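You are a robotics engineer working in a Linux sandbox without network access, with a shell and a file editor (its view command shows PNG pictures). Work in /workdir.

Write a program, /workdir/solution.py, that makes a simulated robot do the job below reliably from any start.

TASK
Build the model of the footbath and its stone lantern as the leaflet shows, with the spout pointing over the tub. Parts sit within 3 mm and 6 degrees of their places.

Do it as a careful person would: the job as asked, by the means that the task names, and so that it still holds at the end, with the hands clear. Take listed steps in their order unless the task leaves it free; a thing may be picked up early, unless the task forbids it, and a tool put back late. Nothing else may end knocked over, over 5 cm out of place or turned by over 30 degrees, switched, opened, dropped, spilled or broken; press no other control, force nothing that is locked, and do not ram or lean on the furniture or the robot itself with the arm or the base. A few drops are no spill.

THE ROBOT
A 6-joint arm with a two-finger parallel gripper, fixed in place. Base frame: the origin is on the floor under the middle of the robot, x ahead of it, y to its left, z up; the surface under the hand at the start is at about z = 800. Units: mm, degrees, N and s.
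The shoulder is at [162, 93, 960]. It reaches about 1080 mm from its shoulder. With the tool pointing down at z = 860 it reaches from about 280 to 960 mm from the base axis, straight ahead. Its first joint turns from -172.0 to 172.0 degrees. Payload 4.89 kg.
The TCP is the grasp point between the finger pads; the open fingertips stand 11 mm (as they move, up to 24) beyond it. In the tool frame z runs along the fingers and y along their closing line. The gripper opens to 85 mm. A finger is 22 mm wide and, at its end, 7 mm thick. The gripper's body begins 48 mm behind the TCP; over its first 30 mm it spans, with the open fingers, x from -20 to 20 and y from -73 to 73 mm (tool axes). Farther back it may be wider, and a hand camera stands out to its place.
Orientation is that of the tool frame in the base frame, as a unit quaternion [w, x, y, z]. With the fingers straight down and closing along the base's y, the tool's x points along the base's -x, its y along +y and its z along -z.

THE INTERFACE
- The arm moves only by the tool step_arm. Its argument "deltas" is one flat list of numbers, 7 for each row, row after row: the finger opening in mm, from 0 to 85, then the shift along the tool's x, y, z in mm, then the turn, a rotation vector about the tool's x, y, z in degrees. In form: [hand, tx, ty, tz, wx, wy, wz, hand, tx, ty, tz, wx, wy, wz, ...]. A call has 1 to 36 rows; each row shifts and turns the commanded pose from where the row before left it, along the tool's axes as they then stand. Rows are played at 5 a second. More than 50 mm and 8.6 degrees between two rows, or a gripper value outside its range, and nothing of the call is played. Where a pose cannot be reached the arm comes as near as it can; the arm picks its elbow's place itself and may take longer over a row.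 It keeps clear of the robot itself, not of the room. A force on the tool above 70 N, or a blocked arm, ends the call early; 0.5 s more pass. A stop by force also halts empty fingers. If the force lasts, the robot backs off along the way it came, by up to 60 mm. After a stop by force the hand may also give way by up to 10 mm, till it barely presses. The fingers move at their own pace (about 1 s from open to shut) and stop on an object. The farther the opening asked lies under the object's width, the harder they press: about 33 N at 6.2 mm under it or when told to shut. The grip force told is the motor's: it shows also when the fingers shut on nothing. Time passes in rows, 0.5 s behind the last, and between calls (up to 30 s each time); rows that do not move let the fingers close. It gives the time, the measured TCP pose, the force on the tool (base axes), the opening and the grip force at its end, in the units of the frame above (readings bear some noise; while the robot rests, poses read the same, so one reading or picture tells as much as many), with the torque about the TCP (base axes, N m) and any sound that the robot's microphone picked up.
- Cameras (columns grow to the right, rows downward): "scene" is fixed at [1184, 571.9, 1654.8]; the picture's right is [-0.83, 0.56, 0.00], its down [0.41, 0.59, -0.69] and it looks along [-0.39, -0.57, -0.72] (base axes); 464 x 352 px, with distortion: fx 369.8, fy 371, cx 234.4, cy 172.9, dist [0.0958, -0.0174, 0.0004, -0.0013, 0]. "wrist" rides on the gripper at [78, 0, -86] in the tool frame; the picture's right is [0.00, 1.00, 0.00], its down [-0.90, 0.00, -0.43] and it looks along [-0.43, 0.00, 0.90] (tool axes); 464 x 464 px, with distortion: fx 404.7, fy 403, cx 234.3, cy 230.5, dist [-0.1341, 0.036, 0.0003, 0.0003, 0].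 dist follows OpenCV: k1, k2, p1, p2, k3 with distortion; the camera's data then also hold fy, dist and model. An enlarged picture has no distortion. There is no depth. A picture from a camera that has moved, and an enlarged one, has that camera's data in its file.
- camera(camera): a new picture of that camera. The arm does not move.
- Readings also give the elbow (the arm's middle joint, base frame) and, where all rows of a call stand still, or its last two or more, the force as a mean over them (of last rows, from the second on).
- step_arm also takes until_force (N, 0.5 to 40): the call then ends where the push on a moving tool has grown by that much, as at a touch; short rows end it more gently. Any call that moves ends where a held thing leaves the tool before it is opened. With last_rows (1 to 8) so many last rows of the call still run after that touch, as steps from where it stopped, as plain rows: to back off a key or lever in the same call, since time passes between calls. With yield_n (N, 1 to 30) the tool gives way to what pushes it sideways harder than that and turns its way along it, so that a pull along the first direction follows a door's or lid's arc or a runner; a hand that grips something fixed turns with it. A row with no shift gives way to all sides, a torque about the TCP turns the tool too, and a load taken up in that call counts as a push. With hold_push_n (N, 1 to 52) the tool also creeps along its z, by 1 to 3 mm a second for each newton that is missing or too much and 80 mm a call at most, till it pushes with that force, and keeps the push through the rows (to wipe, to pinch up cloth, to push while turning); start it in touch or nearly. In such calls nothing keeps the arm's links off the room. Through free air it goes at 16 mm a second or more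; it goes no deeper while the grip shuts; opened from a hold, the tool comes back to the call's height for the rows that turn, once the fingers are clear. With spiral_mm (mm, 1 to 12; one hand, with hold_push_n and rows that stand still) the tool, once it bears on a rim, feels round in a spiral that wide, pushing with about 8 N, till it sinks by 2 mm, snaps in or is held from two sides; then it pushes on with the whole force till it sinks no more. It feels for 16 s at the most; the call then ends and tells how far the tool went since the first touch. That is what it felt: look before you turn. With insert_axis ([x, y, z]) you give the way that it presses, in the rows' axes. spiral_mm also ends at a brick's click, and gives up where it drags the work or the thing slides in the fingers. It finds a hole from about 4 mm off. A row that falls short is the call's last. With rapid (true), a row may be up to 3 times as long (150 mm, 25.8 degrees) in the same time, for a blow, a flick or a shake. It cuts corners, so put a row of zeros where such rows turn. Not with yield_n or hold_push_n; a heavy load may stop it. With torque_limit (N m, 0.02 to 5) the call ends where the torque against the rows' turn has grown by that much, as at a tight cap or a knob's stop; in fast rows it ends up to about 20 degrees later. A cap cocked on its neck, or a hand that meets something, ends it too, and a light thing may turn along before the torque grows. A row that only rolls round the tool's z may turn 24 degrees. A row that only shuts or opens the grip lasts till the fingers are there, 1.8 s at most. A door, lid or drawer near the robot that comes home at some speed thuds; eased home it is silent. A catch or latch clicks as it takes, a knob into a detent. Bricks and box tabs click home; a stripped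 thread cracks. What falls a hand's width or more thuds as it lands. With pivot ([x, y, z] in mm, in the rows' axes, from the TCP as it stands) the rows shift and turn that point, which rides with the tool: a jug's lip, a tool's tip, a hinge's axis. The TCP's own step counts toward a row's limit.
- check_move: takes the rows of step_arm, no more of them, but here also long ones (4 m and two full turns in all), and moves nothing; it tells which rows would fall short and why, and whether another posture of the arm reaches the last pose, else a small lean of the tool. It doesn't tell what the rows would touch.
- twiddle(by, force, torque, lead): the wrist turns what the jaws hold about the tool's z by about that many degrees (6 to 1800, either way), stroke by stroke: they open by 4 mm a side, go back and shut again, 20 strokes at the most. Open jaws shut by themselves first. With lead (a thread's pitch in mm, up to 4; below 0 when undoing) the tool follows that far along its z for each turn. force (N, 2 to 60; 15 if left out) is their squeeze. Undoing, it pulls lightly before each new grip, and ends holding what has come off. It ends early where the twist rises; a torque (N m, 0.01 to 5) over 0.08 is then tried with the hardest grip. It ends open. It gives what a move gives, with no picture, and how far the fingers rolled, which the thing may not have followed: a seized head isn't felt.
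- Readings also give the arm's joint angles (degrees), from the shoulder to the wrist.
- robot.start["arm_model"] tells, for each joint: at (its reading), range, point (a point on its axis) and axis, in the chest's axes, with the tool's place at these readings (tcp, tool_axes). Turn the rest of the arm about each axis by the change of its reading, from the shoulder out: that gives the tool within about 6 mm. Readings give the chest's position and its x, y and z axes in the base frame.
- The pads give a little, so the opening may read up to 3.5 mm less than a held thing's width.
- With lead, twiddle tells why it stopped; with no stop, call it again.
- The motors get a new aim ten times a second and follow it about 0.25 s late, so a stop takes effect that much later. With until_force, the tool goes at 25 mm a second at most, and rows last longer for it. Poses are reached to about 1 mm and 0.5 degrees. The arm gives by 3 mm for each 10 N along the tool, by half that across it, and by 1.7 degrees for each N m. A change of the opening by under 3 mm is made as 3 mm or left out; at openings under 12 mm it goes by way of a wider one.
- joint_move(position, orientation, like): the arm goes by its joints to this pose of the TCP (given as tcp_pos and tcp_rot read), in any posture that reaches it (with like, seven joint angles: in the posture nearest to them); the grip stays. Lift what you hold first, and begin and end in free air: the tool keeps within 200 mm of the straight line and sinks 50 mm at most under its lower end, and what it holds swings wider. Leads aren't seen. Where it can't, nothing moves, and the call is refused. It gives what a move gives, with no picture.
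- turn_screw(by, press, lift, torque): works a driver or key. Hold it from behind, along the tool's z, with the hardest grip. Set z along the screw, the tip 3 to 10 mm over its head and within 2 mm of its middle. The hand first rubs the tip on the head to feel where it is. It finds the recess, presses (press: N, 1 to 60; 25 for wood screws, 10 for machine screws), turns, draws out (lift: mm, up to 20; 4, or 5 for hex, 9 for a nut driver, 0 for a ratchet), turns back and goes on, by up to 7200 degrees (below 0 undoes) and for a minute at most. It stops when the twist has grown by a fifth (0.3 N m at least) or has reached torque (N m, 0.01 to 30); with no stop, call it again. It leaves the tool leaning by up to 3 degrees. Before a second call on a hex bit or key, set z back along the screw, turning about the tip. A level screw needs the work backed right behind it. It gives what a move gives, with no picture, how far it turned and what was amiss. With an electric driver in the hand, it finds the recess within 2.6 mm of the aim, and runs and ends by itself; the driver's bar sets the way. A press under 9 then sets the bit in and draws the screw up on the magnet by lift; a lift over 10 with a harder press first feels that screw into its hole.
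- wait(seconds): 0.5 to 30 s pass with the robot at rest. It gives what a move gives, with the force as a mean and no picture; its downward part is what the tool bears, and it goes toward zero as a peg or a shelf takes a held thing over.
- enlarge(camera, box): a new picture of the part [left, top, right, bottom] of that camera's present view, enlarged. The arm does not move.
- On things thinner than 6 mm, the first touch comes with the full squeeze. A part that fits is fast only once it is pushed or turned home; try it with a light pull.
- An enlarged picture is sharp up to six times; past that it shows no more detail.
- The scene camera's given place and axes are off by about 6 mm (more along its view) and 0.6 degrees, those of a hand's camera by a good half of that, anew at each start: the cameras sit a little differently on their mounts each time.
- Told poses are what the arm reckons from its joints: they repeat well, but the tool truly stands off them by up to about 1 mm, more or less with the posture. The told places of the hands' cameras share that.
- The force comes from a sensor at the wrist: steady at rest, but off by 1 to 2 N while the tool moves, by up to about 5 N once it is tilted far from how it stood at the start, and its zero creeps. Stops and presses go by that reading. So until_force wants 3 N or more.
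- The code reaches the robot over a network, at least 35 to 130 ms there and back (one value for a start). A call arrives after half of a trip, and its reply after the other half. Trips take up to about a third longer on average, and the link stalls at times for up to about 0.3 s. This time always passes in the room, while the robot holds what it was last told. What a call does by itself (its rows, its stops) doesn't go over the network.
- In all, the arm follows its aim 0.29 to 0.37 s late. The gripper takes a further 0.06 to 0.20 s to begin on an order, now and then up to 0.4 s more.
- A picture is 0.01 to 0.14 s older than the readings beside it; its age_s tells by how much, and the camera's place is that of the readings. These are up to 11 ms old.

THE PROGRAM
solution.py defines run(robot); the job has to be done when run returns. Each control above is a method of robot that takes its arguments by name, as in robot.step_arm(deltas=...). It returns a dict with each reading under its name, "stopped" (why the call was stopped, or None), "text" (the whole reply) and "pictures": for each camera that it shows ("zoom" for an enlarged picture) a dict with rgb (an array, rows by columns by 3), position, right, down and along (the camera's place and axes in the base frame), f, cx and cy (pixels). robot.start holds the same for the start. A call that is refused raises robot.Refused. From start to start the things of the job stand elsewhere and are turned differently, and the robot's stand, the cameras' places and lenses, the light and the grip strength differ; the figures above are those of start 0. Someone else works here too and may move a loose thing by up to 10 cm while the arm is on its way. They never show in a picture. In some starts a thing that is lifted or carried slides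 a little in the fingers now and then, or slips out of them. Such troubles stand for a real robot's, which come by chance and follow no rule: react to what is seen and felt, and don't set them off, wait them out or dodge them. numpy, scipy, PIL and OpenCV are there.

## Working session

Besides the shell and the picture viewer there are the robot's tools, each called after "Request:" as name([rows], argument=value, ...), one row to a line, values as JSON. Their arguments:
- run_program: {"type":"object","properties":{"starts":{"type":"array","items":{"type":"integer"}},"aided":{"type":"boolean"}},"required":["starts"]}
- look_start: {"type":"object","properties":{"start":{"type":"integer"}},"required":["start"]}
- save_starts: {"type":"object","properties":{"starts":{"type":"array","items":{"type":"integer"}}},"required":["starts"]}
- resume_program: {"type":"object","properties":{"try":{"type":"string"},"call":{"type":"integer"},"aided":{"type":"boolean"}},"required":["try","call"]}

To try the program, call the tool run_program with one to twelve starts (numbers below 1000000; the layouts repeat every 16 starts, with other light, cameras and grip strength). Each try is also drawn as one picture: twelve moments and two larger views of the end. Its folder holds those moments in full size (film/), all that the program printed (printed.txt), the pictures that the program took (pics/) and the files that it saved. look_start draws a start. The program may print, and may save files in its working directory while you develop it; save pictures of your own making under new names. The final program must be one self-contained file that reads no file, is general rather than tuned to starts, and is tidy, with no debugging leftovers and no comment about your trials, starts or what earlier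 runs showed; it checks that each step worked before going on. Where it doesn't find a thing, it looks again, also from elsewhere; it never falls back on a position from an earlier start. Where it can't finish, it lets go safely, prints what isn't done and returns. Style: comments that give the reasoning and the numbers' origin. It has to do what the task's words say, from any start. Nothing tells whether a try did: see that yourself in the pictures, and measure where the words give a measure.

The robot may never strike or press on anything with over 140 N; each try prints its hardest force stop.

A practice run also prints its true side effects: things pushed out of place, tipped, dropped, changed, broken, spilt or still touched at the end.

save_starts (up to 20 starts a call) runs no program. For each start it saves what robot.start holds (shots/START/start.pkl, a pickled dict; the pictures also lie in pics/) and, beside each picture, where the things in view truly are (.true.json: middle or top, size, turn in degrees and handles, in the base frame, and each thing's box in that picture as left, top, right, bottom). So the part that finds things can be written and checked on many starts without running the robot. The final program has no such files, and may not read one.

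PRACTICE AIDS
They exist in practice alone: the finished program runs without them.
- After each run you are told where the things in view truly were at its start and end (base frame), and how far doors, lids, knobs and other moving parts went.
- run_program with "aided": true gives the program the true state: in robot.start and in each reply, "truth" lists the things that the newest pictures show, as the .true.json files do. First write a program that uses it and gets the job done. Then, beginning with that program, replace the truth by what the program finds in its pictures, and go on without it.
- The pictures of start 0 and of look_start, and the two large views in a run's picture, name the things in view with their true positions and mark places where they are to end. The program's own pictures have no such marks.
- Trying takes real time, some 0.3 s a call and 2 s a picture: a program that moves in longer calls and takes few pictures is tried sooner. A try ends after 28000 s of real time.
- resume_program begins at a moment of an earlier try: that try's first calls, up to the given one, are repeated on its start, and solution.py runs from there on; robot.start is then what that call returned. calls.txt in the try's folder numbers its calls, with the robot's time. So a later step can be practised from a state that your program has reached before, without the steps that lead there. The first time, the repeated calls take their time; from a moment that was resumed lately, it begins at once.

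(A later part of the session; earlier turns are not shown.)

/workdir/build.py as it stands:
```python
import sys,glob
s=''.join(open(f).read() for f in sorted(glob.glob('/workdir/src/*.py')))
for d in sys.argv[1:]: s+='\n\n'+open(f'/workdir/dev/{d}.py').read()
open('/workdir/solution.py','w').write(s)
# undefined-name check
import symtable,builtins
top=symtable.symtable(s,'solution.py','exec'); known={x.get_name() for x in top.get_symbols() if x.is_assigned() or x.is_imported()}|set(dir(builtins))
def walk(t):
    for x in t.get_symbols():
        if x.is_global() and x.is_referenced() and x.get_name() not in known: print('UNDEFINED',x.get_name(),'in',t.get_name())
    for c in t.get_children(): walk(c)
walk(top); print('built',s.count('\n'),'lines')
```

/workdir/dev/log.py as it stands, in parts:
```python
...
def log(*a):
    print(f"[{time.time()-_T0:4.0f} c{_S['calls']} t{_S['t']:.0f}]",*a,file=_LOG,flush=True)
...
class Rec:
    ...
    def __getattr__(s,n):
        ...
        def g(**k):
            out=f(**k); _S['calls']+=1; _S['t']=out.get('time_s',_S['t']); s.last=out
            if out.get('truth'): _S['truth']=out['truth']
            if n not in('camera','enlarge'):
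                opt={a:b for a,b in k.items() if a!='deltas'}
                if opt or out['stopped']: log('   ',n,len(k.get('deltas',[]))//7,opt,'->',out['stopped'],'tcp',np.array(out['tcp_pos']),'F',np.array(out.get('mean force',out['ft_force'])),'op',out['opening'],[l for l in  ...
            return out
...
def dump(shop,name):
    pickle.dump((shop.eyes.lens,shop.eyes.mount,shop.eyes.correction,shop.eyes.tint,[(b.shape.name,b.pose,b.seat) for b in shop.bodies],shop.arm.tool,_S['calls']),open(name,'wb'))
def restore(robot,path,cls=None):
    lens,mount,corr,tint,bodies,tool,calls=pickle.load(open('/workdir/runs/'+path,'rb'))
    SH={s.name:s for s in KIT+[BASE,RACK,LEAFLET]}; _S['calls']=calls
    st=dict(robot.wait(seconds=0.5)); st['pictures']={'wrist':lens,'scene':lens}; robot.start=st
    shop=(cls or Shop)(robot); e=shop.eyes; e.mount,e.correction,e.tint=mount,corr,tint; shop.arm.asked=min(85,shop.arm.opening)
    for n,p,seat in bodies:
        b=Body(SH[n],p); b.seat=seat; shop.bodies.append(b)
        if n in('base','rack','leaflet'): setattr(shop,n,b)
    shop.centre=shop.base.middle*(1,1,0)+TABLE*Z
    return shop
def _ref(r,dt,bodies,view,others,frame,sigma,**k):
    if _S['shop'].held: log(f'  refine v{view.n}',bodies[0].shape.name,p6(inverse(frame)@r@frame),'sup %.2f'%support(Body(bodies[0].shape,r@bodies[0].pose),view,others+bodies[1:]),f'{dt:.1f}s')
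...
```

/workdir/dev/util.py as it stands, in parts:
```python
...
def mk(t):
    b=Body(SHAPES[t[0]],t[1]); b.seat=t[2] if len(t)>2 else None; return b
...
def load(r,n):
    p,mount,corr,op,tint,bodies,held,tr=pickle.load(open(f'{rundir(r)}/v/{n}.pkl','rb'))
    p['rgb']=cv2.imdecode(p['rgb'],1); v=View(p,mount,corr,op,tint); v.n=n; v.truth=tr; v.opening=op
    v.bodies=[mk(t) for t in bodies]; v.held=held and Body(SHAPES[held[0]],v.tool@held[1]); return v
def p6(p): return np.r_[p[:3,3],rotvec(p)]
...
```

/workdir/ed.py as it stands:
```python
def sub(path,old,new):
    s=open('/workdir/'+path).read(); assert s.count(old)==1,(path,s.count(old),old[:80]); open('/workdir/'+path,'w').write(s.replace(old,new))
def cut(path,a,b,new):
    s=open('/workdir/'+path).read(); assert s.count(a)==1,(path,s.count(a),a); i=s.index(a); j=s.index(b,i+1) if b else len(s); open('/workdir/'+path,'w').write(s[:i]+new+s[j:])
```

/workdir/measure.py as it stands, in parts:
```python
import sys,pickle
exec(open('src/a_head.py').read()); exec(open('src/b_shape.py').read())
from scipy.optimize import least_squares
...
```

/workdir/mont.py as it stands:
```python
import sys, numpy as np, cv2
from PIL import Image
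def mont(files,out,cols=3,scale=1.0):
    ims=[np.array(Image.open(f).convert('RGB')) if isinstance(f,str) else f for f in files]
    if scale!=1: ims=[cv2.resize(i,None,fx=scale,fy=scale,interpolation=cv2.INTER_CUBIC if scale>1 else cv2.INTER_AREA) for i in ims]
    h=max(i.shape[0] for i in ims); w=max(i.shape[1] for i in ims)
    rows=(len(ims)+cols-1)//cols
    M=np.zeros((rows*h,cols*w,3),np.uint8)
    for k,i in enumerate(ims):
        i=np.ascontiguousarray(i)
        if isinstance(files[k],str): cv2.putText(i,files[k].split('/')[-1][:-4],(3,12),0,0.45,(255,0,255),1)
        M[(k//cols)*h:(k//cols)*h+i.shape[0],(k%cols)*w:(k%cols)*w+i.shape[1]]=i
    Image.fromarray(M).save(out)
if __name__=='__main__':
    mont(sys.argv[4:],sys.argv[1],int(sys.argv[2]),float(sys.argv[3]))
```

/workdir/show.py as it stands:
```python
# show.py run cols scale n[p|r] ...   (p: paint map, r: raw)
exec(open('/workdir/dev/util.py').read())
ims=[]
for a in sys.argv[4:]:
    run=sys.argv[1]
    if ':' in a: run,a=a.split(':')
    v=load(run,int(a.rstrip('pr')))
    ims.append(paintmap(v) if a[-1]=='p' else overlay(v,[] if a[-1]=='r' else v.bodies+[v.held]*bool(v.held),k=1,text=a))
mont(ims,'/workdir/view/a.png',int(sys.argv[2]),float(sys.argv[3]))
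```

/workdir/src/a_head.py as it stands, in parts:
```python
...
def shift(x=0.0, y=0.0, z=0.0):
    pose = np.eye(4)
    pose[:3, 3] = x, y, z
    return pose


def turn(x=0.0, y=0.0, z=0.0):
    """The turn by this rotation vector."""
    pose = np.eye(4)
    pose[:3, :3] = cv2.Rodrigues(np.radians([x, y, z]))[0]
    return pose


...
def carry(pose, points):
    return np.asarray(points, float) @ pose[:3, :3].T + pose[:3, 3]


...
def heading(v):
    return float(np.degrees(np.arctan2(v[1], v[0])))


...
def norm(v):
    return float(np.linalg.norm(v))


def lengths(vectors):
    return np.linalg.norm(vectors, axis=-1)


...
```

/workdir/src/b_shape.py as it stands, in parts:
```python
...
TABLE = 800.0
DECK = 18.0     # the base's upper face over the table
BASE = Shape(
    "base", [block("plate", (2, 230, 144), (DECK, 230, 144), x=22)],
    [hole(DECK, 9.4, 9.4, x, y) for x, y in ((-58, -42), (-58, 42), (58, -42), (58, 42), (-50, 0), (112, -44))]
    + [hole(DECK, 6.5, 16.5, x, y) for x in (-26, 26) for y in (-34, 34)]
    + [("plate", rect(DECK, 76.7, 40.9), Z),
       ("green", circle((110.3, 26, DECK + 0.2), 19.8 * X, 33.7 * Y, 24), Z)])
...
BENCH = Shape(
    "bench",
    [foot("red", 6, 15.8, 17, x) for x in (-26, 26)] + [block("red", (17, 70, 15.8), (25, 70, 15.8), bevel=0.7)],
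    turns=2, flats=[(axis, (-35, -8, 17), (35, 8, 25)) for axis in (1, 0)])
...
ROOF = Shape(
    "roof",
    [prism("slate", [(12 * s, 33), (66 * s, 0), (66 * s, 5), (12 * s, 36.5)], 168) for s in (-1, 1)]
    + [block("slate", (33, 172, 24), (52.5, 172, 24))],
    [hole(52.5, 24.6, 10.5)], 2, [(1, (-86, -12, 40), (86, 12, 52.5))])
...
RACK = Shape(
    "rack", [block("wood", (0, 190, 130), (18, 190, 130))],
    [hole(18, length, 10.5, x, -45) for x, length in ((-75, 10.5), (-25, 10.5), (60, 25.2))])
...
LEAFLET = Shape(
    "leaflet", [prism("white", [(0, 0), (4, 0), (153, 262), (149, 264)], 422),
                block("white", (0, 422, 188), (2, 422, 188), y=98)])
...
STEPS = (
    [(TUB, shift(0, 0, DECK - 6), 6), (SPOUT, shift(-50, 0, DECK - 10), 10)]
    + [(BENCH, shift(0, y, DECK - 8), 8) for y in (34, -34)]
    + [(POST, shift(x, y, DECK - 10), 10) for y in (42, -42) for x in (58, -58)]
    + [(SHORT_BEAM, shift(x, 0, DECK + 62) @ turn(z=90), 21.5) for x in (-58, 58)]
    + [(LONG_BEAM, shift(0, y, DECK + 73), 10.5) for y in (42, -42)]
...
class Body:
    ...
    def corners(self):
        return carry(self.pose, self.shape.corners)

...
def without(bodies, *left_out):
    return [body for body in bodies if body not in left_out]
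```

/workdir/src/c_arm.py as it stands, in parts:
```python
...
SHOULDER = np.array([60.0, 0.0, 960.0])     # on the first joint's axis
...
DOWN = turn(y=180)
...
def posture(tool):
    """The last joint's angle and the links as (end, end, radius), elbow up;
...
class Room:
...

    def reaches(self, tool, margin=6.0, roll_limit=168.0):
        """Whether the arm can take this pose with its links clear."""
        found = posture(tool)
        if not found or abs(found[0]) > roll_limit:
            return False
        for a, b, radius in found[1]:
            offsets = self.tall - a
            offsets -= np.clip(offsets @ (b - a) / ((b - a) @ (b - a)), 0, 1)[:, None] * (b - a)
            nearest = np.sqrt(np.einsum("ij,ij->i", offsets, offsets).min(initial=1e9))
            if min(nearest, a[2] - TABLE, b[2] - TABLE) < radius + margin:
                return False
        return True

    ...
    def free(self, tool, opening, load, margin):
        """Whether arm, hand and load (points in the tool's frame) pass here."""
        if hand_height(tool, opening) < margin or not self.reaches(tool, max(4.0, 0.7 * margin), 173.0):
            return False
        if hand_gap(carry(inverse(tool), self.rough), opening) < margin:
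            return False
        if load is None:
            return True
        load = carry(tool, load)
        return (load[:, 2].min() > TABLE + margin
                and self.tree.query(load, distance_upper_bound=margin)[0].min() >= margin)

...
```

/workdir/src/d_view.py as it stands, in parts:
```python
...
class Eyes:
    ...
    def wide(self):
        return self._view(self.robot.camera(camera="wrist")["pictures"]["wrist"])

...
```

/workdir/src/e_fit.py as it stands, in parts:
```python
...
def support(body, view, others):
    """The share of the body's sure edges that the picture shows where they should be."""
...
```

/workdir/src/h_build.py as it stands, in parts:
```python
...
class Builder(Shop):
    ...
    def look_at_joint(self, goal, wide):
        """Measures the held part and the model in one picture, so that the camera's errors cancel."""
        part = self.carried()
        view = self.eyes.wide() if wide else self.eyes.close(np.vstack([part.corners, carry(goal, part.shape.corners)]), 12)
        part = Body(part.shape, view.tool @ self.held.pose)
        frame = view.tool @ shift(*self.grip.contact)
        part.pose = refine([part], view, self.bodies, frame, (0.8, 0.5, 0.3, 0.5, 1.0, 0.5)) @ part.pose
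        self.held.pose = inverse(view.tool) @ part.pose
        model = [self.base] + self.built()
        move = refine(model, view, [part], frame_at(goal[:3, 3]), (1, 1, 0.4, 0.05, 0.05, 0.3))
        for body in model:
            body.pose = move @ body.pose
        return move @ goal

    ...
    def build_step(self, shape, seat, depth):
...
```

```bash
cd /workdir && grep -n "calib" runs/014_start1/log.txt; sed -n '/STEP 0/,$p' runs/014_start1/log.txt | cut -c1-260 | head -70; echo; sed -n '/STEP 10/,$p' runs/014_start1/log.txt | cut -c1-300;  echo; sed -n '/STEP 0/,$p' runs/014_start12/log.txt | cut -c1-300
```

```text
12:[  21 c19 t34] calib [ 0.79 -1.46 -4.89 -0.24  0.41 -0.16] base [674.18 -12.34 799.61] yaw 89.9 up [-0.  0.  1.]
[  59 c51 t73] STEP 0 tub
[  59 c51 t73] plan tub [817.13  -0.47 799.97] yaw 40.1 up [-0.  0.  1.] ('w 40.0 at [ 0.    0.   33.55] dir [ 0.  0. -1.] cost 1.20 rolls', [130, 76]) 0.6s
[  62 c53 t78] look v33 True tub [817.31  -0.22 799.8 ] yaw 40.2 up [-0.  0.  1.]
[  62 c53 t78] plan tub [817.31  -0.22 799.8 ] yaw 40.2 up [-0.  0.  1.] ('w 40.0 at [ 0.    0.   33.55] dir [ 0.  0. -1.] cost 1.20 rolls', [130, 76]) 0.5s
[  64 c55 t83]     step_arm 7 {'until_force': 6} -> None tcp [817.3  -0.2 833.4] F [-0.29  0.53  0.67] op 48.3 []
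[  69 c57 t88] took; opening 39.9 held vs grip [ 0.02  0.    0.16  0.   -0.06  0.  ]
[  73 c59 t91]   refine v34 tub [ 1.49 -0.42 -0.05 -0.04 -0.47 -0.1 ] sup 0.90 0.0s
[  73 c59 t91]   refine v34 base [ 0.23  0.31 -0.06 -0.   -0.    0.01] sup 0.98 0.0s
[  75 c61 t93]   refine v35 tub [ 0.25  0.03 -0.31  0.08  0.12  0.18] sup 0.98 0.0s
[  75 c61 t93]   refine v35 base [-0.5   0.51  0.26  0.   -0.   -0.1 ] sup 0.74 0.0s
[  79 c63 t97]     step_arm 6 {'until_force': 10} -> stopped in row 6: the force on the tool changed by as much as was asked; the commanded pose now lies on the row's line, as far along as the tool got tcp [674.4 -13.4 845.6] F [1.3 0.7 0.9] op 39.9 []
[  80 c64 t98]     wait 0 {'seconds': 0.5} -> None tcp [674.5 -13.4 845.7] F [0.86 0.88 0.83] op 39.9 []
[  83 c67 t102] STEP 1 spout
[  83 c67 t102] plan spout [ 822.83 -170.87  799.53] yaw -159.8 up [0. 0. 1.] ('w 14.0 at [ 0.  0. 50.] dir [ 0.  0. -1.] cost 1.14 rolls', [-43, 72]) 0.3s
[  86 c69 t107] look v37 True spout [ 826.93 -169.28  799.68] yaw -158.8 up [0. 0. 1.]
[  86 c69 t107] plan spout [ 826.93 -169.28  799.68] yaw -158.8 up [0. 0. 1.] ('w 14.0 at [ 0.  0. 50.] dir [ 0.  0. -1.] cost 1.14 rolls', [-43, 72]) 0.2s
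[  88 c71 t112]     step_arm 8 {'until_force': 6} -> None tcp [ 827.3 -169.   850.4] F [-0.04  0.2   0.08] op 22.0 []
[  92 c73 t116] took; opening 14.1 held vs grip [ 0.45  0.    0.83  0.   -0.21  0.  ]
[  97 c75 t121]   refine v38 spout [-0.01 -0.2   0.01  0.28  0.1   0.05] sup 0.77 0.0s
[  97 c75 t121]   refine v38 base [ 0.24 -0.85 -0.16  0.   -0.01  0.21] sup 0.93 0.0s
[  99 c77 t123]   refine v39 spout [ 0.06  0.02  0.05 -0.05 -0.08 -0.15] sup 0.80 0.0s
[  99 c77 t123]   refine v39 base [-0.01 -0.2  -0.43  0.01 -0.01  0.37] sup 0.77 0.0s
[ 103 c79 t127]     step_arm 8 {'until_force': 10} -> stopped in row 8: the force on the tool changed by as much as was asked; the commanded pose now lies on the row's line, as far along as the tool got tcp [674.6 -64.3 858.4] F [ 2.3 -0.9  0.1] op 14.1 []
[ 104 c80 t128]     wait 0 {'seconds': 0.5} -> None tcp [674.7 -64.2 858.5] F [ 0.93 -2.1   0.6 ] op 14.1 []
[ 107 c83 t132] STEP 2 bench
[ 107 c83 t132] plan bench [781.75 180.97 799.68] yaw 61.2 up [-0. -0.  1.] ('w 70.0 at [ 0.    0.   32.54] dir [ 0.  0. -1.] cost 1.26 rolls', [33, -15]) 0.4s
[ 110 c85 t136] look v41 True bench [781.43 181.05 799.79] yaw 61.2 up [-0. -0.  1.]
[ 110 c85 t136] plan bench [781.43 181.05 799.79] yaw 61.2 up [-0. -0.  1.] ('w 70.0 at [ 0.    0.   32.54] dir [ 0.  0. -1.] cost 1.26 rolls', [32, -15]) 0.3s
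[ 112 c87 t141]     step_arm 7 {'until_force': 6} -> None tcp [781.5 180.8 832.4] F [-0.25  0.38  0.79] op 78.3 []
[ 115 c89 t145] took; opening 69.9 held vs grip [ 0.19  0.    0.37  0.   -0.07  0.  ]
[ 118 c91 t148]   refine v42 bench [ 1.09 -0.81  0.6  -0.19  1.79  0.22] sup 0.87 0.0s
[ 118 c91 t148]   refine v42 base [ 0.32  0.27  0.27  0.01 -0.01 -0.5 ] sup 0.93 0.0s
[ 120 c93 t151]   refine v43 bench [-0.51  0.13  0.71 -0.06  0.66 -0.09] sup 0.95 0.0s
[ 120 c93 t151]   refine v43 base [ 0.28  0.29 -0.01  0.01 -0.03 -0.04] sup 0.88 0.0s
[ 123 c95 t154]     step_arm 7 {'until_force': 10} -> stopped in row 7: the force on the tool changed by as much as was asked; the commanded pose now lies on the row's line, as far along as the tool got tcp [640.1 -11.5 845.8] F [-0.3  0.4  0.6] op 69.9 []
[ 124 c96 t156]     wait 0 {'seconds': 0.5} -> None tcp [640.2 -11.6 846.1] F [-0.47  0.36  0.21] op 69.9 []
[ 127 c99 t159] STEP 3 bench
[ 127 c99 t159] plan bench [ 560.23 -422.89  799.7 ] yaw 63.0 up [ 0. -0.  1.] ('w 70.0 at [ 0.    0.   32.54] dir [ 0.  0. -1.] cost 1.26 rolls', [-25, -13]) 0.3s
[ 129 c101 t164] look v45 True bench [ 560.79 -423.62  799.6 ] yaw 63.0 up [ 0. -0.  1.]
[ 130 c101 t164] plan bench [ 560.79 -423.62  799.6 ] yaw 63.0 up [ 0. -0.  1.] ('w 70.0 at [ 0.    0.   32.54] dir [ 0.  0. -1.] cost 1.26 rolls', [-25, -13]) 0.2s
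[ 132 c103 t168]     step_arm 7 {'until_force': 6} -> None tcp [ 561.  -423.7  832.4] F [-0.13  0.22  0.29] op 78.7 []
[ 135 c105 t172] took; opening 69.9 held vs grip [0.23 0.   0.46 0.   0.01 0.  ]
[ 139 c107 t177]   refine v46 bench [ 1.75 -0.89  0.57 -0.12  1.12  0.23] sup 0.78 0.0s
[ 139 c107 t177]   refine v46 base [-0.56  0.03  0.08  0.01 -0.01  0.03] sup 0.98 0.0s
[ 141 c109 t179]   refine v47 bench [-0.49 -0.06  0.66 -0.24  0.9  -0.1 ] sup 0.88 0.0s
[ 141 c109 t179]   refine v47 base [-0.08 -0.35  0.2  -0.   -0.01  0.04] sup 0.68 0.0s
[ 144 c111 t182]     step_arm 7 {'until_force': 10} -> stopped in row 7: the force on the tool changed by as much as was asked; the commanded pose now lies on the row's line, as far along as the tool got tcp [708.3 -11.9 847.2] F [-0.4  0.4  0.6] op 69.9 []
[ 145 c112 t184]     wait 0 {'seconds': 0.5} -> None tcp [708.4 -12.  847.6] F [-0.37  0.43  0.5 ] op 69.9 []
[ 147 c115 t187] STEP 4 post
[ 148 c115 t187] plan post [ 761.3  -278.25  807.88] yaw 83.5 up [-0.  0.  1.] ('w 14.0 at [ 0.  0. 76.] dir [ 0.  0. -1.] cost 0.74 rolls', [-25, -9]) 0.5s
[ 150 c117 t191] look v49 True post [ 761.68 -278.39  807.61] yaw 82.8 up [-0.  0.  1.]
[ 150 c117 t191] plan post [ 761.68 -278.39  807.61] yaw 82.8 up [-0.  0.  1.] ('w 14.0 at [ 0.  0. 76.] dir [ 0.  0. -1.] cost 0.74 rolls', [-25, -9]) 0.3s
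[ 152 c119 t196]     step_arm 7 {'until_force': 6} -> None tcp [ 762.  -278.2  884.2] F [-0.59  0.31  0.25] op 22.4 []
[ 156 c121 t200] took; opening 14.1 held vs grip [0.35 0.   0.69 0.   0.01 0.  ]
[ 160 c123 t204]   refine v50 post [-0.09 -0.4   0.05  0.02  0.16 -0.02] sup 0.89 0.0s
[ 160 c123 t204]   refine v50 base [ 0.32 -0.01 -0.1   0.    0.   -0.07] sup 0.90 0.0s
[ 162 c125 t206]   refine v51 post [-0.   -0.    0.01  0.    0.03  0.05] sup 0.93 0.0s
[ 162 c125 t206]   refine v51 base [ 0.47 -0.11 -0.09 -0.    0.01  0.39] sup 0.82 0.0s
[ 166 c127 t210]     step_arm 8 {'until_force': 10} -> stopped in row 8: the force on the tool changed by as much as was asked; the commanded pose now lies on the row's line, as far along as the tool got tcp [633.   45.9 883.9] F [-0.2  0.7  1.2] op 14.1 []
[ 167 c128 t211]     wait 0 {'seconds': 0.5} -> None tcp [633.   45.9 883.9] F [-0.17  0.58  0.75] op 14.1 []
[ 170 c131 t215] STEP 5 post
[ 170 c131 t215] plan post [ 755.63 -327.93  807.9 ] yaw 83.5 up [-0.  0.  1.] ('w 14.0 at [ 0.  0. 76.] dir [ 0.  0. -1.] cost 0.74 rolls', [-29, -21]) 0.3s
[ 172 c133 t218] look v53 True post [ 756.01 -328.29  807.69] yaw 82.7 up [0. 0. 1.]
[ 173 c133 t218] plan post [ 756.01 -328.29  807.69] yaw 82.7 up [0. 0. 1.] ('w 14.0 at [ 0.  0. 76.] dir [ 0.  0. -1.] cost 0.74 rolls', [-28, -21]) 0.3s
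[ 175 c135 t223]     step_arm 8 {'until_force': 6} -> None tcp [ 756.3 -327.7  883.3] F [-0.81  0.58  0.18] op 22.0 []
[ 180 c137 t228] took; opening 14.1 held vs grip [ 0.16  0.   -0.29  0.    0.25  0.  ]
[ 183 c139 t230]   refine v54 post [-0.36 -0.47  0.01 -0.29  0.1  -0.06] sup 0.92 0.0s
[ 183 c139 t230]   refine v54 base [-0.83  0.55 -0.07  0.   -0.   -0.28] sup 0.85 0.0s
[ 185 c141 t233]   refine v55 post [ 0.03  0.01 -0.01  0.    0.11 -0.01] sup 0.96 0.0s
[ 185 c141 t233]   refine v55 base [-0.29 -0.11  0.53 -0.    0.    0.04] sup 0.90 0.0s

[ 290 c211 t355] STEP 10 long beam
[ 290 c211 t355] plan long beam [882.12 339.28 800.  ] yaw 93.4 up [0. 0. 1.] ('w 16.0 at [-10.12   0.    28.75] dir [ 0.13  0.   -0.99] cost 1.65 rolls', [-82, -109]) 0.3s
[ 293 c213 t360] look v73 True long beam [882.05 339.38 799.86] yaw 93.4 up [0. 0. 1.]
[ 293 c213 t360] plan long beam [882.05 339.38 799.86] yaw 93.4 up [0. 0. 1.] ('w 16.0 at [-10.12   0.    28.75] dir [ 0.13  0.   -0.99] cost 1.65 rolls', [-82, -109]) 0.1s
[ 296 c215 t365]     step_arm 8 {'until_force': 6} -> stopped in row 6: the arm was blocked (upper arm on something outside); the commanded pose is now the measured one tcp [878.5 328.6 860.7] F [0.  1.3 0.1] op 23.9 []

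[  69 c53 t87] STEP 0 tub
[  69 c53 t87] plan tub [ 791.93 -235.16  800.28] yaw 55.8 up [0. 0. 1.] ('w 40.0 at [ 0.    0.   33.55] dir [ 0.  0. -1.] cost 1.20 rolls', [96, 72]) 0.8s
[  72 c55 t92] look v35 True tub [ 791.94 -235.35  799.96] yaw 55.8 up [-0.  0.  1.]
[  73 c55 t92] plan tub [ 791.94 -235.35  799.96] yaw 55.8 up [-0.  0.  1.] ('w 40.0 at [ 0.    0.   33.55] dir [ 0.  0. -1.] cost 1.20 rolls', [96, 72]) 0.5s
[  75 c57 t97]     step_arm 8 {'until_force': 6} -> None tcp [ 792.4 -235.8  833.2] F [ 0.17  0.36 -0.02] op 48.3 []
```

View /workdir/runs/014_start1/film.png

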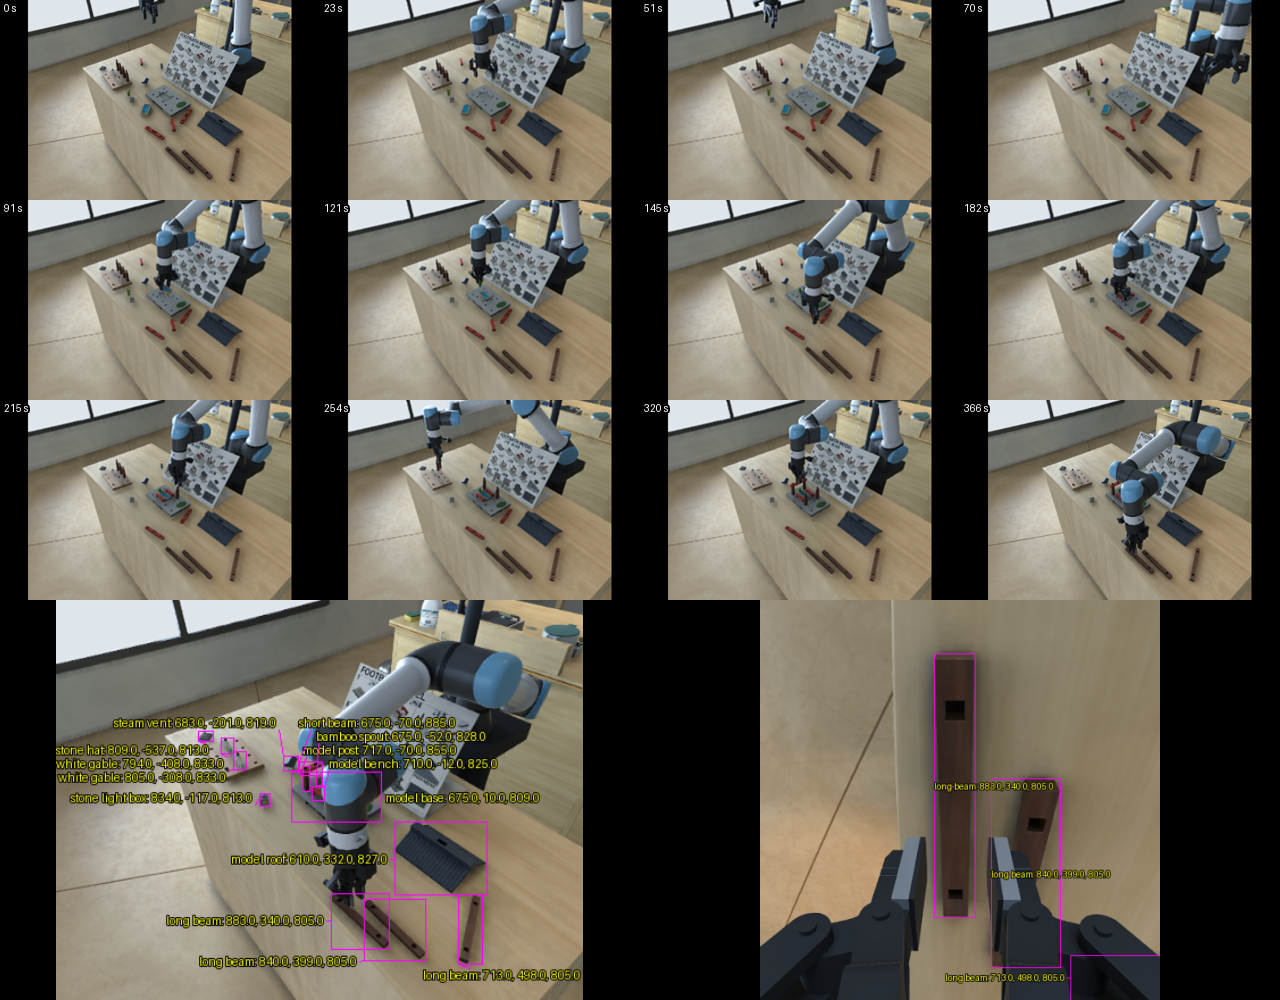

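```bash
cd /workdir && export OMP_NUM_THREADS=1 OPENBLAS_NUM_THREADS=1 && grep leaflet runs/014_start1/log.txt; tail -5 runs/014_start1/calls.txt | cut -c1-400; cat > t11.py <<'EOF'
exec(open('dev/util.py').read())
v=load('014_start1',73)
leaf=[b for b in v.bodies if b.shape is LEAFLET][0]
print(p6(leaf.pose), leaf.corners[:8])
tool=v.tool.copy(); print(p6(tool))
for p in ([878.5,328.6,860.7],[882.6,329.3,828.6]):
  tool[:3,3]=p
  roll,links=posture(tool)
  sk=carry(leaf.pose,leaf.shape.skin)
  for a,b,r in links:
    o=sk-a; t=np.clip(o@(b-a)/((b-a)@(b-a)),0,1); o-=t[:,None]*(b-a); d=lengths(o); i=d.argmin()
    print(a.round(),b.round(),r,'dist %.0f'%d[i],'t %.2f'%t[i],sk[i].round())
for n in range(1,74):
    w=load('014_start1',n)
    for t in w.truth or []:
        if 'leaflet' in t['name']: print(n,t); break
    else: continue
    break
EOF
python3 t11.py
```

```text
[   7 c7 t11] leaflet [ 23.79 132.1    0.     0.    -0.     2.  ]
212 360.1 s step_arm
213 360.2 s enlarge
214 361.4 s step_arm
215 364.7 s step_arm
216 366.1 s step_arm
[545.82   9.97 797.71  -0.03   0.03  91.72] [[ 552.17 -200.93  797.85]
 [ 548.17 -201.05  797.85]
 [ 399.26 -205.36 1059.87]
 [ 403.26 -205.24 1061.87]
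 [ 539.48  220.88  797.58]
 [ 535.48  220.76  797.58]
 [ 386.57  216.45 1059.59]
 [ 390.57  216.57 1061.59]]
[ 880.83  323.49  877.21 -127.38  119.71    8.39]
[ 33. 135. 960.] [ 402.  208. 1159.] 62 dist 81 t 0.86 [ 387.  199. 1060.]
[ 428.   72. 1159.] [ 398.  229. 1159.] 68 dist 98 t 0.93 [ 391.  217. 1062.]
[ 428.   72. 1159.] [ 807.  154. 1099.] 64 dist 103 t 0.00 [ 395.   67. 1062.]
[ 811.  134. 1099.] [ 783.  278. 1099.] 62 dist 365 t 1.00 [471. 219. 918.]
[ 783.  278. 1099.] [ 881.  297. 1101.] 55 dist 365 t 0.00 [471. 219. 918.]
[ 881.  297. 1101.] [880. 314. 970.] 48 dist 393 t 1.00 [539. 221. 798.]
[ 33. 135. 960.] [ 409.  209. 1145.] 62 dist 67 t 0.87 [ 391.  199. 1062.]
[ 436.   74. 1145.] [ 405.  231. 1145.] 68 dist 85 t 0.93 [ 391.  217. 1062.]
[ 436.   74. 1145.] [ 811.  154. 1067.] 64 dist 93 t 0.00 [ 395.   75. 1062.]
[ 815.  135. 1067.] [ 787.  279. 1067.] 62 dist 353 t 1.00 [484. 219. 896.]
[ 787.  279. 1067.] [ 885.  298. 1069.] 55 dist 353 t 0.00 [484. 219. 896.]
[ 885.  298. 1069.] [884. 315. 938.] 48 dist 383 t 1.00 [539. 221. 798.]
```

```bash
cd /workdir && ls runs/014_start1/film; python3 -c "
from PIL import Image
import glob
f=sorted(glob.glob('runs/014_start1/film/*'))[-1]; im=Image.open(f); print(f,im.size)"
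```

```text
00_0s.png
01_23s.png
02_51s.png
03_70s.png
04_91s.png
05_121s.png
06_145s.png
07_182s.png
08_215s.png
09_254s.png
10_320s.png
11_366s.png
runs/014_start1/film/11_366s.png (640, 400)
```

```bash
cd /workdir && export OMP_NUM_THREADS=1 OPENBLAS_NUM_THREADS=1 && cat t9.py; cat > t12.py <<'EOF'
exec(open('dev/util.py').read())
L=pickle.load(open('layouts.pkl','rb'))
for s in range(16):
    B=[mk(t) for t in L[s]]; leaf=[b for b in B if b.shape is LEAFLET][0]
    sk=carry(leaf.pose,leaf.shape.rough); sk=sk[sk[:,2]>900]
    out=[]
    for b in B:
        if b.shape in (LEAFLET,BASE,RACK): continue
        res={}
        for lean in (0,15,30,45,55,65,75):
            best=-99
            for bearing in range(-60,61,15):
                h=heading(b.middle-SHOULDER)+bearing
                top=b.middle*(1,1,0)+Z*(b.corners[:,2].max()-8)
                tool=shift(*top)@turn(z=h)@turn(y=-lean)@DOWN@shift(z=-15)
                f=posture(tool)
                if not f: continue
                m=99
                for a,c,r in f[1]:
                    o=sk-a; t=np.clip(o@(c-a)/((c-a)@(c-a)),0,1); o-=t[:,None]*(c-a); m=min(m,lengths(o).min()-r,a[2]-TABLE-r,c[2]-TABLE-r)
                best=max(best,m)
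            res[lean]=round(best)
        if res[15]<15: out.append(f'   {b.shape.name} r{norm((b.middle-SHOULDER)[:2]):.0f} yaw-rad {(heading(b.pose[:3,0])-heading(b.middle-SHOULDER)+90)%180-90:.0f} {list(res.values())}')
    print(s,leaf.corners[[3,7],:2].round().ravel()); print('\n'.join(out))
EOF
python3 t12.py
```

```text
import sys; sys.argv=sys.argv[:1]
exec(open('t7.py').read())
def topview(bodies,extra=(),text='',k=.36):
    o=np.full((int(800*k),int(1600*k),3),255,np.uint8)
    f=lambda P:np.int32(np.c_[(P[:,1]+850)*k,(P[:,0]-220)*k])
    for b in bodies: cv2.fillConvexPoly(o,cv2.convexHull(f(b.corners)),{'leaflet':(220,220,220),'rack':(220,190,140),'base':(150,150,150)}.get(b.shape.name,(60,60,160)))
    for b,c in extra: cv2.polylines(o,[cv2.convexHull(f(b.corners))],True,c,1)
    cv2.putText(o,text,(4,14),0,.45,(0,0,0)); o[-1]=0; o[:,-1]=0
    return o
if __name__=='__main__':
  ims=[]
  for s in (0,3,4,6,7,8,9,10,11):
    shop=offline(s); home=shop.leaflet.pose; ex=[]; txt=f'{s}: '
    for shape,seat,depth in STEPS:
        body=min((b for b in shop.bodies if b.shape is shape and b.seat is None),key=lambda b:norm(b.middle-shop.base.middle))
        if norm((body.middle-SHOULDER)[:2])>860:
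            for d in sorted(span(420,30),key=abs):
                if d and (d>0)!=(body.middle[1]<0): continue
                shop.leaflet.pose=shift(*shop.base.pose[:3,0]*d)@home
                if shop.plan(body,[shop.base.pose@seat@l for l in shape.likes]):
                    if d: ex+=[(Body(LEAFLET,shop.leaflet.pose),(255,0,0)),(Body(shape,body.pose),(255,0,0))]; txt+=f'{shape.name} {d:.0f}; '
                    break
            shop.leaflet.pose=home
        body.pose=shop.base.pose@seat; body.seat=seat
    ims.append(topview(offline(s).bodies,ex,txt))
  mont(ims,'view/a.png',3,1)
0 [ 425. -310.  439.  112.]
   stone hat r959 yaw-rad 47 [-99, -35, -2, -12, -27, -33, -61]
   light box r649 yaw-rad 56 [-4, -27, -41, 12, 37, 24, -59]
   steam vent r569 yaw-rad -42 [-35, -25, 22, 64, 54, 35, -46]
   bench r659 yaw-rad 65 [7, -9, -28, -42, -32, -6, -61]
   spout r994 yaw-rad -20 [-99, -99, -28, -21, -23, -39, -58]
   roof r600 yaw-rad 54 [28, 9, -6, 26, 45, 26, -32]
1 [ 403. -205.  391.  217.]
   stone pillar r512 yaw-rad -74 [-24, -24, 19, 63, 61, 42, 22]
   stone hat r920 yaw-rad 79 [-99, 5, 29, 29, 19, 0, -59]
2 [ 334. -253.  328.  169.]
   light box r533 yaw-rad 60 [-12, -26, -42, -46, -26, -4, -57]
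   stone hat r553 yaw-rad -88 [-6, -23, -41, -16, 13, 23, -55]
   spout r853 yaw-rad 14 [-25, 3, 13, 10, 5, -2, -43]
3 [ 343. -377.  341.   45.]
   steam vent r937 yaw-rad -68 [-99, -23, 2, 9, 7, -7, -52]
   stone pillar r1028 yaw-rad -86 [-99, -99, -64, -54, -57, -62, -60]
   tub r686 yaw-rad -35 [0, -2, -13, -5, 24, 14, -70]
   bench r660 yaw-rad 80 [20, 14, 4, -7, -17, -14, -61]
   gable r883 yaw-rad -48 [-39, 2, 16, 17, 14, 6, -26]
4 [ 420. -298.  436.  124.]
   light box r699 yaw-rad -66 [24, 10, -6, -22, -27, 6, -60]
   stone pillar r925 yaw-rad 31 [-99, 14, 32, 39, 34, 1, -47]
   bench r655 yaw-rad 77 [16, -1, -21, -37, -43, -26, -61]
   bench r663 yaw-rad 32 [7, -4, -20, 12, 41, 22, -61]
   spout r969 yaw-rad 63 [-99, -50, 8, 14, 5, -17, -53]
   long beam r932 yaw-rad 50 [-99, 10, 25, 16, 4, -20, -76]
5 [ 823. -584.  532. -889.]

6 [ 463. -273.  468.  149.]
   steam vent r652 yaw-rad 90 [-13, -34, -45, -20, 7, 15, -54]
   stone hat r978 yaw-rad -70 [-99, -59, 7, 16, 2, -19, -61]
   short beam r658 yaw-rad -60 [24, -2, -36, -39, -33, -35, -75]
   roof r642 yaw-rad -31 [25, 8, -5, 27, 47, 25, -33]
7 [ 386. -325.  432.   95.]
   light box r677 yaw-rad 71 [11, 1, -14, -21, 7, 24, -60]
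   bench r977 yaw-rad 45 [-99, -63, -19, -12, -22, -41, -67]
8 [ 323. -294.  330.  128.]
   steam vent r885 yaw-rad -7 [-57, -20, -7, -10, -21, -36, -53]
   bench r560 yaw-rad 22 [-10, -23, -34, -41, -21, 4, -57]
9 [ 396. -408.  434.   12.]
   steam vent r652 yaw-rad 78 [9, -8, -27, -43, -40, -36, -54]
   stone hat r712 yaw-rad 82 [2, -14, -25, 20, 43, 24, -60]
   bench r951 yaw-rad -49 [-99, -23, -7, -19, -32, -28, -66]
   bench r748 yaw-rad 81 [8, 0, -13, -27, -9, 15, -63]
   roof r495 yaw-rad 5 [-12, 8, 60, 85, 68, 30, -29]
10 [ 430. -357.  427.   65.]
   stone hat r935 yaw-rad -79 [-99, -7, -4, -13, -5, -17, -66]
   stone pillar r993 yaw-rad 29 [-99, -99, -23, -4, -12, -30, -43]
   bench r678 yaw-rad 30 [3, -15, 15, 57, 41, 22, -62]
   long beam r516 yaw-rad 3 [-38, -21, 25, 41, 27, -3, -17]
   roof r560 yaw-rad -18 [23, 10, 32, 72, 68, 27, -30]
11 [ 426. -250.  434.  172.]
   stone pillar r976 yaw-rad -87 [-99, -61, -3, 1, -8, -27, -56]
12 [ 395. -250.  376.  172.]
   light box r612 yaw-rad 70 [0, -13, -30, -29, 5, 20, -59]
   spout r920 yaw-rad 12 [-99, 4, 28, 32, 25, 6, -46]
13 [ 436. -277.  432.  145.]
   light box r651 yaw-rad 45 [0, -16, -33, -41, -19, 10, -59]
   bench r561 yaw-rad -70 [-15, -42, -48, -45, -32, -11, -58]
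14 [ 356. -245.  367.  177.]
   stone hat r547 yaw-rad 85 [-7, -31, -35, 20, 39, 24, -53]
   light box r475 yaw-rad -70 [-47, -21, 33, 59, 43, 24, 3]
   bench r597 yaw-rad 65 [15, -1, -19, -30, -6, 18, -60]
15 [  838.  -720.   555. -1034.]
   roof r1024 yaw-rad 75 [-99, -99, 98, 85, 68, 22, -46]
```

```bash
cd /workdir && cat > e1.py <<'EOF'
from ed import *
sub('src/c_arm.py','def reaches(self, tool, margin=6.0,','def reaches(self, tool, margin=16.0,')
sub('src/c_arm.py','max(4.0, 0.7 * margin), 173.0','max(12.0, margin), 173.0')
sub('src/b_shape.py','(BENCH, shift(0, y, DECK - 8), 8)','(BENCH, shift(0, y, DECK - 6), 6)')
EOF
python3 e1.py; cat > dev/try2.py <<'EOF'
def run(robot):
    robot=Rec(robot); shop=restore(robot,'014_start1/state10.pkl',Builder)
    try:
        for k,(shape,seat,depth) in list(enumerate(STEPS))[10:]:
            log('STEP',k,shape.name)
            body,proud=shop.build_step(shape,seat,depth)
            v=shop.eyes.wide(); print(k,shape.name,'proud %.1f'%proud,'sup %.2f'%support(body,v,without(shop.bodies,body)),'v',v.n); dump(shop,f'state{k+1}.pkl')
            if proud>4 and shape is not ROOF: break
    except Exception: print(traceback.format_exc()[-300:])
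EOF
python3 build.py log try2; python3 -c "
import pickle; print(pickle.load(open('runs/014_start1/state10.pkl','rb'))[-1])"
```

```text
built 1461 lines
211
```

Request:
resume_program(try="014_start1", call=211, aided=true)

```text
start 1: the program ran to its end; ended at 441 s after 49 calls; force stops 0; side effects: none; picture: runs/015_start1/film.png
truly, at the start (base frame, mm): model tub middle [819.0, 0.0, 808.0], turned 40.0 degrees; model bench middle [783.0, 181.0, 813.0], turned -119.0 degrees; model bench middle [562.0, -424.0, 813.0], turned 63.0 degrees; model post middle [746.0, -428.0, 855.0], turned 84.0 degrees; model post middle [752.0, -378.0, 855.0], turned 84.0 degrees; model post middle [757.0, -328.0, 855.0], turned 84.0 degrees; model post middle [763.0, -278.0, 855.0], turned 84.0 degrees; bamboo spout middle [816.0, -174.0, 820.0], turned -159.0 degrees; short beam middle [680.0, 171.0, 805.0], turned 20.0 degrees; white gable middle [794.0, -408.0, 833.0], turned 84.0 degrees; short beam middle [877.0, 155.0, 805.0], turned 102.0 degrees; white gable middle [805.0, -308.0, 833.0], turned 84.0 degrees; long beam middle [883.0, 340.0, 805.0], turned 94.0 degrees; long beam middle [840.0, 399.0, 805.0], turned 91.0 degrees; long beam middle [713.0, 498.0, 805.0], turned 27.0 degrees; model roof middle [610.0, 332.0, 827.0], turned 92.0 degrees
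truly, at the end (base frame, mm): model tub middle [675.0, -13.0, 820.0], turned 90.0 degrees; model bench middle [641.0, -12.0, 825.0], turned -90.0 degrees; model bench middle [710.0, -12.0, 825.0], turned 90.0 degrees; model post middle [717.0, -70.0, 855.0], turned 90.0 degrees; model post middle [717.0, 46.0, 855.0], turned 90.0 degrees; model post middle [633.0, -70.0, 855.0], turned 90.0 degrees; model post middle [633.0, 46.0, 855.0], turned 90.0 degrees; bamboo spout middle [675.0, -52.0, 828.0], turned 90.0 degrees; short beam middle [676.0, -70.0, 885.0], turned 0.0 degrees; white gable middle [794.0, -408.0, 833.0], turned 84.0 degrees; short beam middle [676.0, 46.0, 886.0], turned 0.0 degrees; white gable middle [676.0, 46.0, 906.0], turned -1.0 degrees; long beam middle [633.0, -12.0, 897.0], turned 90.0 degrees; long beam middle [717.0, -12.0, 896.0], turned 90.0 degrees; long beam middle [713.0, 498.0, 805.0], turned 27.0 degrees; model roof middle [610.0, 332.0, 827.0], turned 92.0 degrees
10 long beam proud 0.3 sup 0.82 v 4
11 long beam proud -0.7 sup 0.68 v 8
12 gable proud 5.7 sup 0.82 v 12
```

```bash
cd /workdir && export OMP_NUM_THREADS=1 OPENBLAS_NUM_THREADS=1 && cut -c1-140,220-330 runs/015_start1/log.txt; python3 show.py 015_start1 4 0.8 2 3 4 7 9 10 11 12
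```

```text
[ 298 c212 t356]     wait 0 {'seconds': 0.5} -> None tcp [675.   46.2 959. ] F [-0.43  0.53 -0.49] op 23.9 []
[ 298 c212 t356] STEP 10 long beam
[ 298 c212 t356] plan long beam [882.12 339.28 800.  ] yaw 93.4 up [0. 0. 1.] ('w 16.0 at [-37.15   0.    28.25] dir [ 0.26  0.   -0.97] cos
[ 302 c214 t361] look v1 True long beam [881.97 339.55 799.91] yaw 93.4 up [0. 0. 1.]
[ 302 c214 t361] plan long beam [881.97 339.55 799.91] yaw 93.4 up [0. 0. 1.] ('w 16.0 at [-37.54   0.    29.7 ] dir [ 0.26  0.   -0.97] cos
[ 304 c216 t366]     step_arm 8 {'until_force': 6} -> None tcp [883.4 302.2 829.3] F [-0.16  0.8   1.15] op 23.9 []
[ 309 c218 t370] took; opening 16.0 held vs grip [ 0.17  0.   -0.2   0.    0.12  0.  ]
[ 314 c220 t374]   refine v2 long beam [-0.1  -0.44  0.16 -0.04 -0.12  0.34] sup 0.96 0.0s
[ 314 c220 t374]   refine v2 base [ 0.5  -0.05 -0.08 -0.    0.01  0.06] sup 0.87 0.0s
[ 317 c222 t376]   refine v3 long beam [-0.11 -0.    0.15 -0.05 -0.05  0.01] sup 0.96 0.0s
[ 317 c222 t376]   refine v3 base [-0.01  0.07 -0.15 -0.01  0.01  0.05] sup 0.93 0.0s
[ 324 c224 t380]     step_arm 8 {'until_force': 10} -> stopped in row 8: the force on the tool changed by as much as was asked; the commande4 920.1] F [-0.5  1.4  2.5] op 16.0 []
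[ 327 c225 t381]     wait 0 {'seconds': 0.5} -> None tcp [630.9 -49.9 920.6] F [0.22 1.35 1.71] op 16.0 []
[ 332 c228 t385] STEP 11 long beam
[ 332 c228 t385] plan long beam [838.57 398.84 799.49] yaw 90.4 up [-0.  0.  1.] ('w 16.0 at [ 0.  0. 29.] dir [ 0.  0. -1.] cost 1.20 rolls
[ 335 c230 t390] look v5 True long beam [838.63 398.77 800.22] yaw 90.4 up [0. 0. 1.]
[ 335 c230 t390] plan long beam [838.63 398.77 800.22] yaw 90.4 up [0. 0. 1.] ('w 16.0 at [ 0.   0.  27.5] dir [ 0.  0. -1.] cost 1.05 rolls
[ 337 c232 t394]     step_arm 8 {'until_force': 6} -> None tcp [839.  398.4 828.8] F [-0.42  0.58  0.29] op 23.9 []
[ 341 c234 t399] took; opening 16.0 held vs grip [-0.16  0.    0.17  0.   -0.27  0.  ]
[ 345 c236 t403]   refine v6 long beam [-0.46 -0.43  0.24 -0.01  0.19  0.19] sup 0.96 0.0s
[ 345 c236 t403]   refine v6 base [-0.12 -0.32  0.34 -0.    0.   -0.04] sup 0.80 0.1s
[ 347 c238 t405]   refine v7 long beam [ 0.03 -0.03  0.16 -0.01 -0.21 -0.02] sup 0.92 0.0s
[ 347 c238 t405]   refine v7 base [0.07 0.26 0.39 0.   0.01 0.01] sup 0.87 0.1s
[ 353 c240 t409]     step_arm 8 {'until_force': 10} -> stopped in row 8: the force on the tool changed by as much as was asked; the commande9 918.7] F [-1.   0.6  1.7] op 16.0 []
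[ 356 c241 t410]     wait 0 {'seconds': 0.5} -> None tcp [716.7 -12.9 918.7] F [-0.54  0.62  1.32] op 16.0 []
[ 361 c244 t414] STEP 12 gable
[ 361 c244 t414] plan gable [ 803.17 -308.2   807.89] yaw 83.5 up [-0.  0.  1.] ('w 12.0 at [ 0.  0. 43.] dir [ 0.  0. -1.] cost 0.54 rolls'
[ 367 c246 t418] look v9 True gable [ 803.57 -308.1   808.3 ] yaw 83.5 up [0. 0. 1.]
[ 367 c246 t418] plan gable [ 803.57 -308.1   808.3 ] yaw 83.5 up [0. 0. 1.] ('w 12.0 at [ 0.  0. 43.] dir [ 0.  0. -1.] cost 0.54 rolls', [
[ 370 c248 t422]     step_arm 7 {'until_force': 6} -> None tcp [ 803.8 -308.8  851.7] F [-0.11  0.43  0.89] op 20.1 []
[ 374 c250 t426] took; opening 12.2 held vs grip [-0.67  0.    0.6   0.   -0.43  0.  ]
[ 380 c252 t430]   refine v10 gable [ 0.33 -0.37  0.1   0.02 -0.3  -0.29] sup 0.70 0.0s
[ 380 c252 t430]   refine v10 base [-0.1  -0.18 -0.46  0.   -0.   -0.08] sup 0.89 0.1s
[ 387 c254 t433]   refine v11 gable [ 0.77  0.16  0.17  0.14  2.53 -0.07] sup 0.79 0.0s
[ 387 c254 t433]   refine v11 base [-0.45 -0.32  0.15 -0.01 -0.03 -0.15] sup 0.91 0.0s
[ 401 c256 t436]     step_arm 8 {'until_force': 10} -> stopped in row 6: the force on the tool changed by as much as was asked; the commande1 930.4] F [-0.3  0.6  1.2] op 12.2 []
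[ 405 c257 t437]     wait 0 {'seconds': 0.5} -> None tcp [673.4  46.1 930.5] F [-0.56  0.87  0.52] op 12.2 []
```

View /workdir/view/a.png

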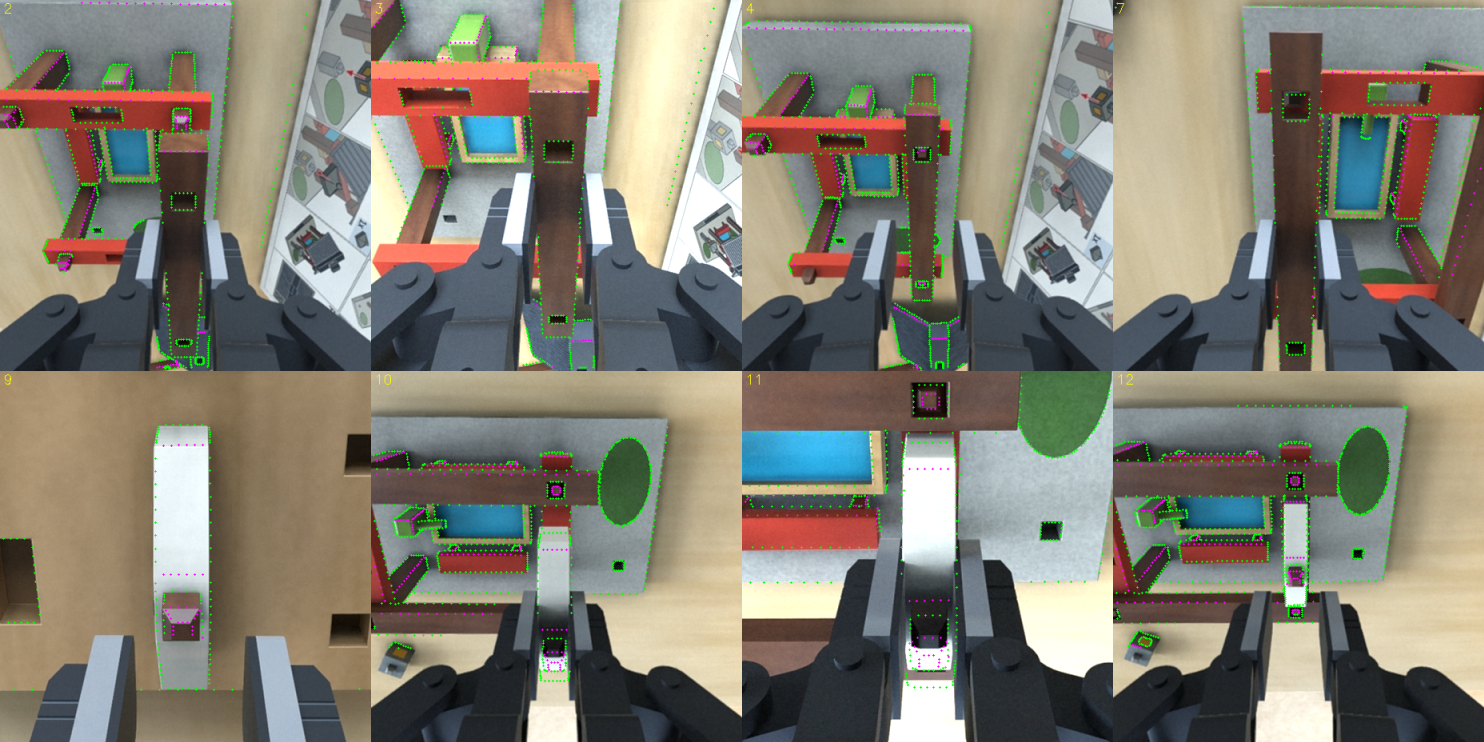

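```bash
cd /workdir && cat > e1.py <<'EOF'
from ed import *
sub('src/h_build.py','(0.8, 0.5, 0.3, 0.5, 1.0, 0.5)) @ part.pose','(0.4, 0.5, 0.1, 0.2, 0.1, 0.4), (1.2, 0.7)) @ part.pose')
sub('dev/log.py','def _ref(r,dt,bodies,view,others,frame,sigma,**k):','def _ref(r,dt,bodies,view,others,frame,sigma,*a,**k):')
sub('dev/log.py',"opt,'->',out['stopped'],","opt,'->',(out['stopped'] or '-').split(';')[0][:90],")
sub('dev/log.py',"_S['calls']=calls\n","\n")
sub('dev/try2.py','014_start1/state10','015_start1/state13')
sub('dev/try2.py','[10:]','[13:]')
EOF
python3 e1.py; python3 build.py log try2; tail -3 runs/015_start1/calls.txt;python3 -c "
import pickle; print(pickle.load(open('runs/015_start1/state13.pkl','rb'))[-1])"
```

```text
built 1461 lines
258 438.8 s step_arm
259 440.8 s step_arm
260 440.9 s camera
260
```

```bash
cd /workdir && cat > e1.py <<'EOF'
from ed import *
sub('dev/log.py',"LEAFLET]}; \n","LEAFLET]}; _S['calls']=calls\n")
EOF
python3 e1.py; python3 build.py log try2
```

```text
built 1461 lines
```

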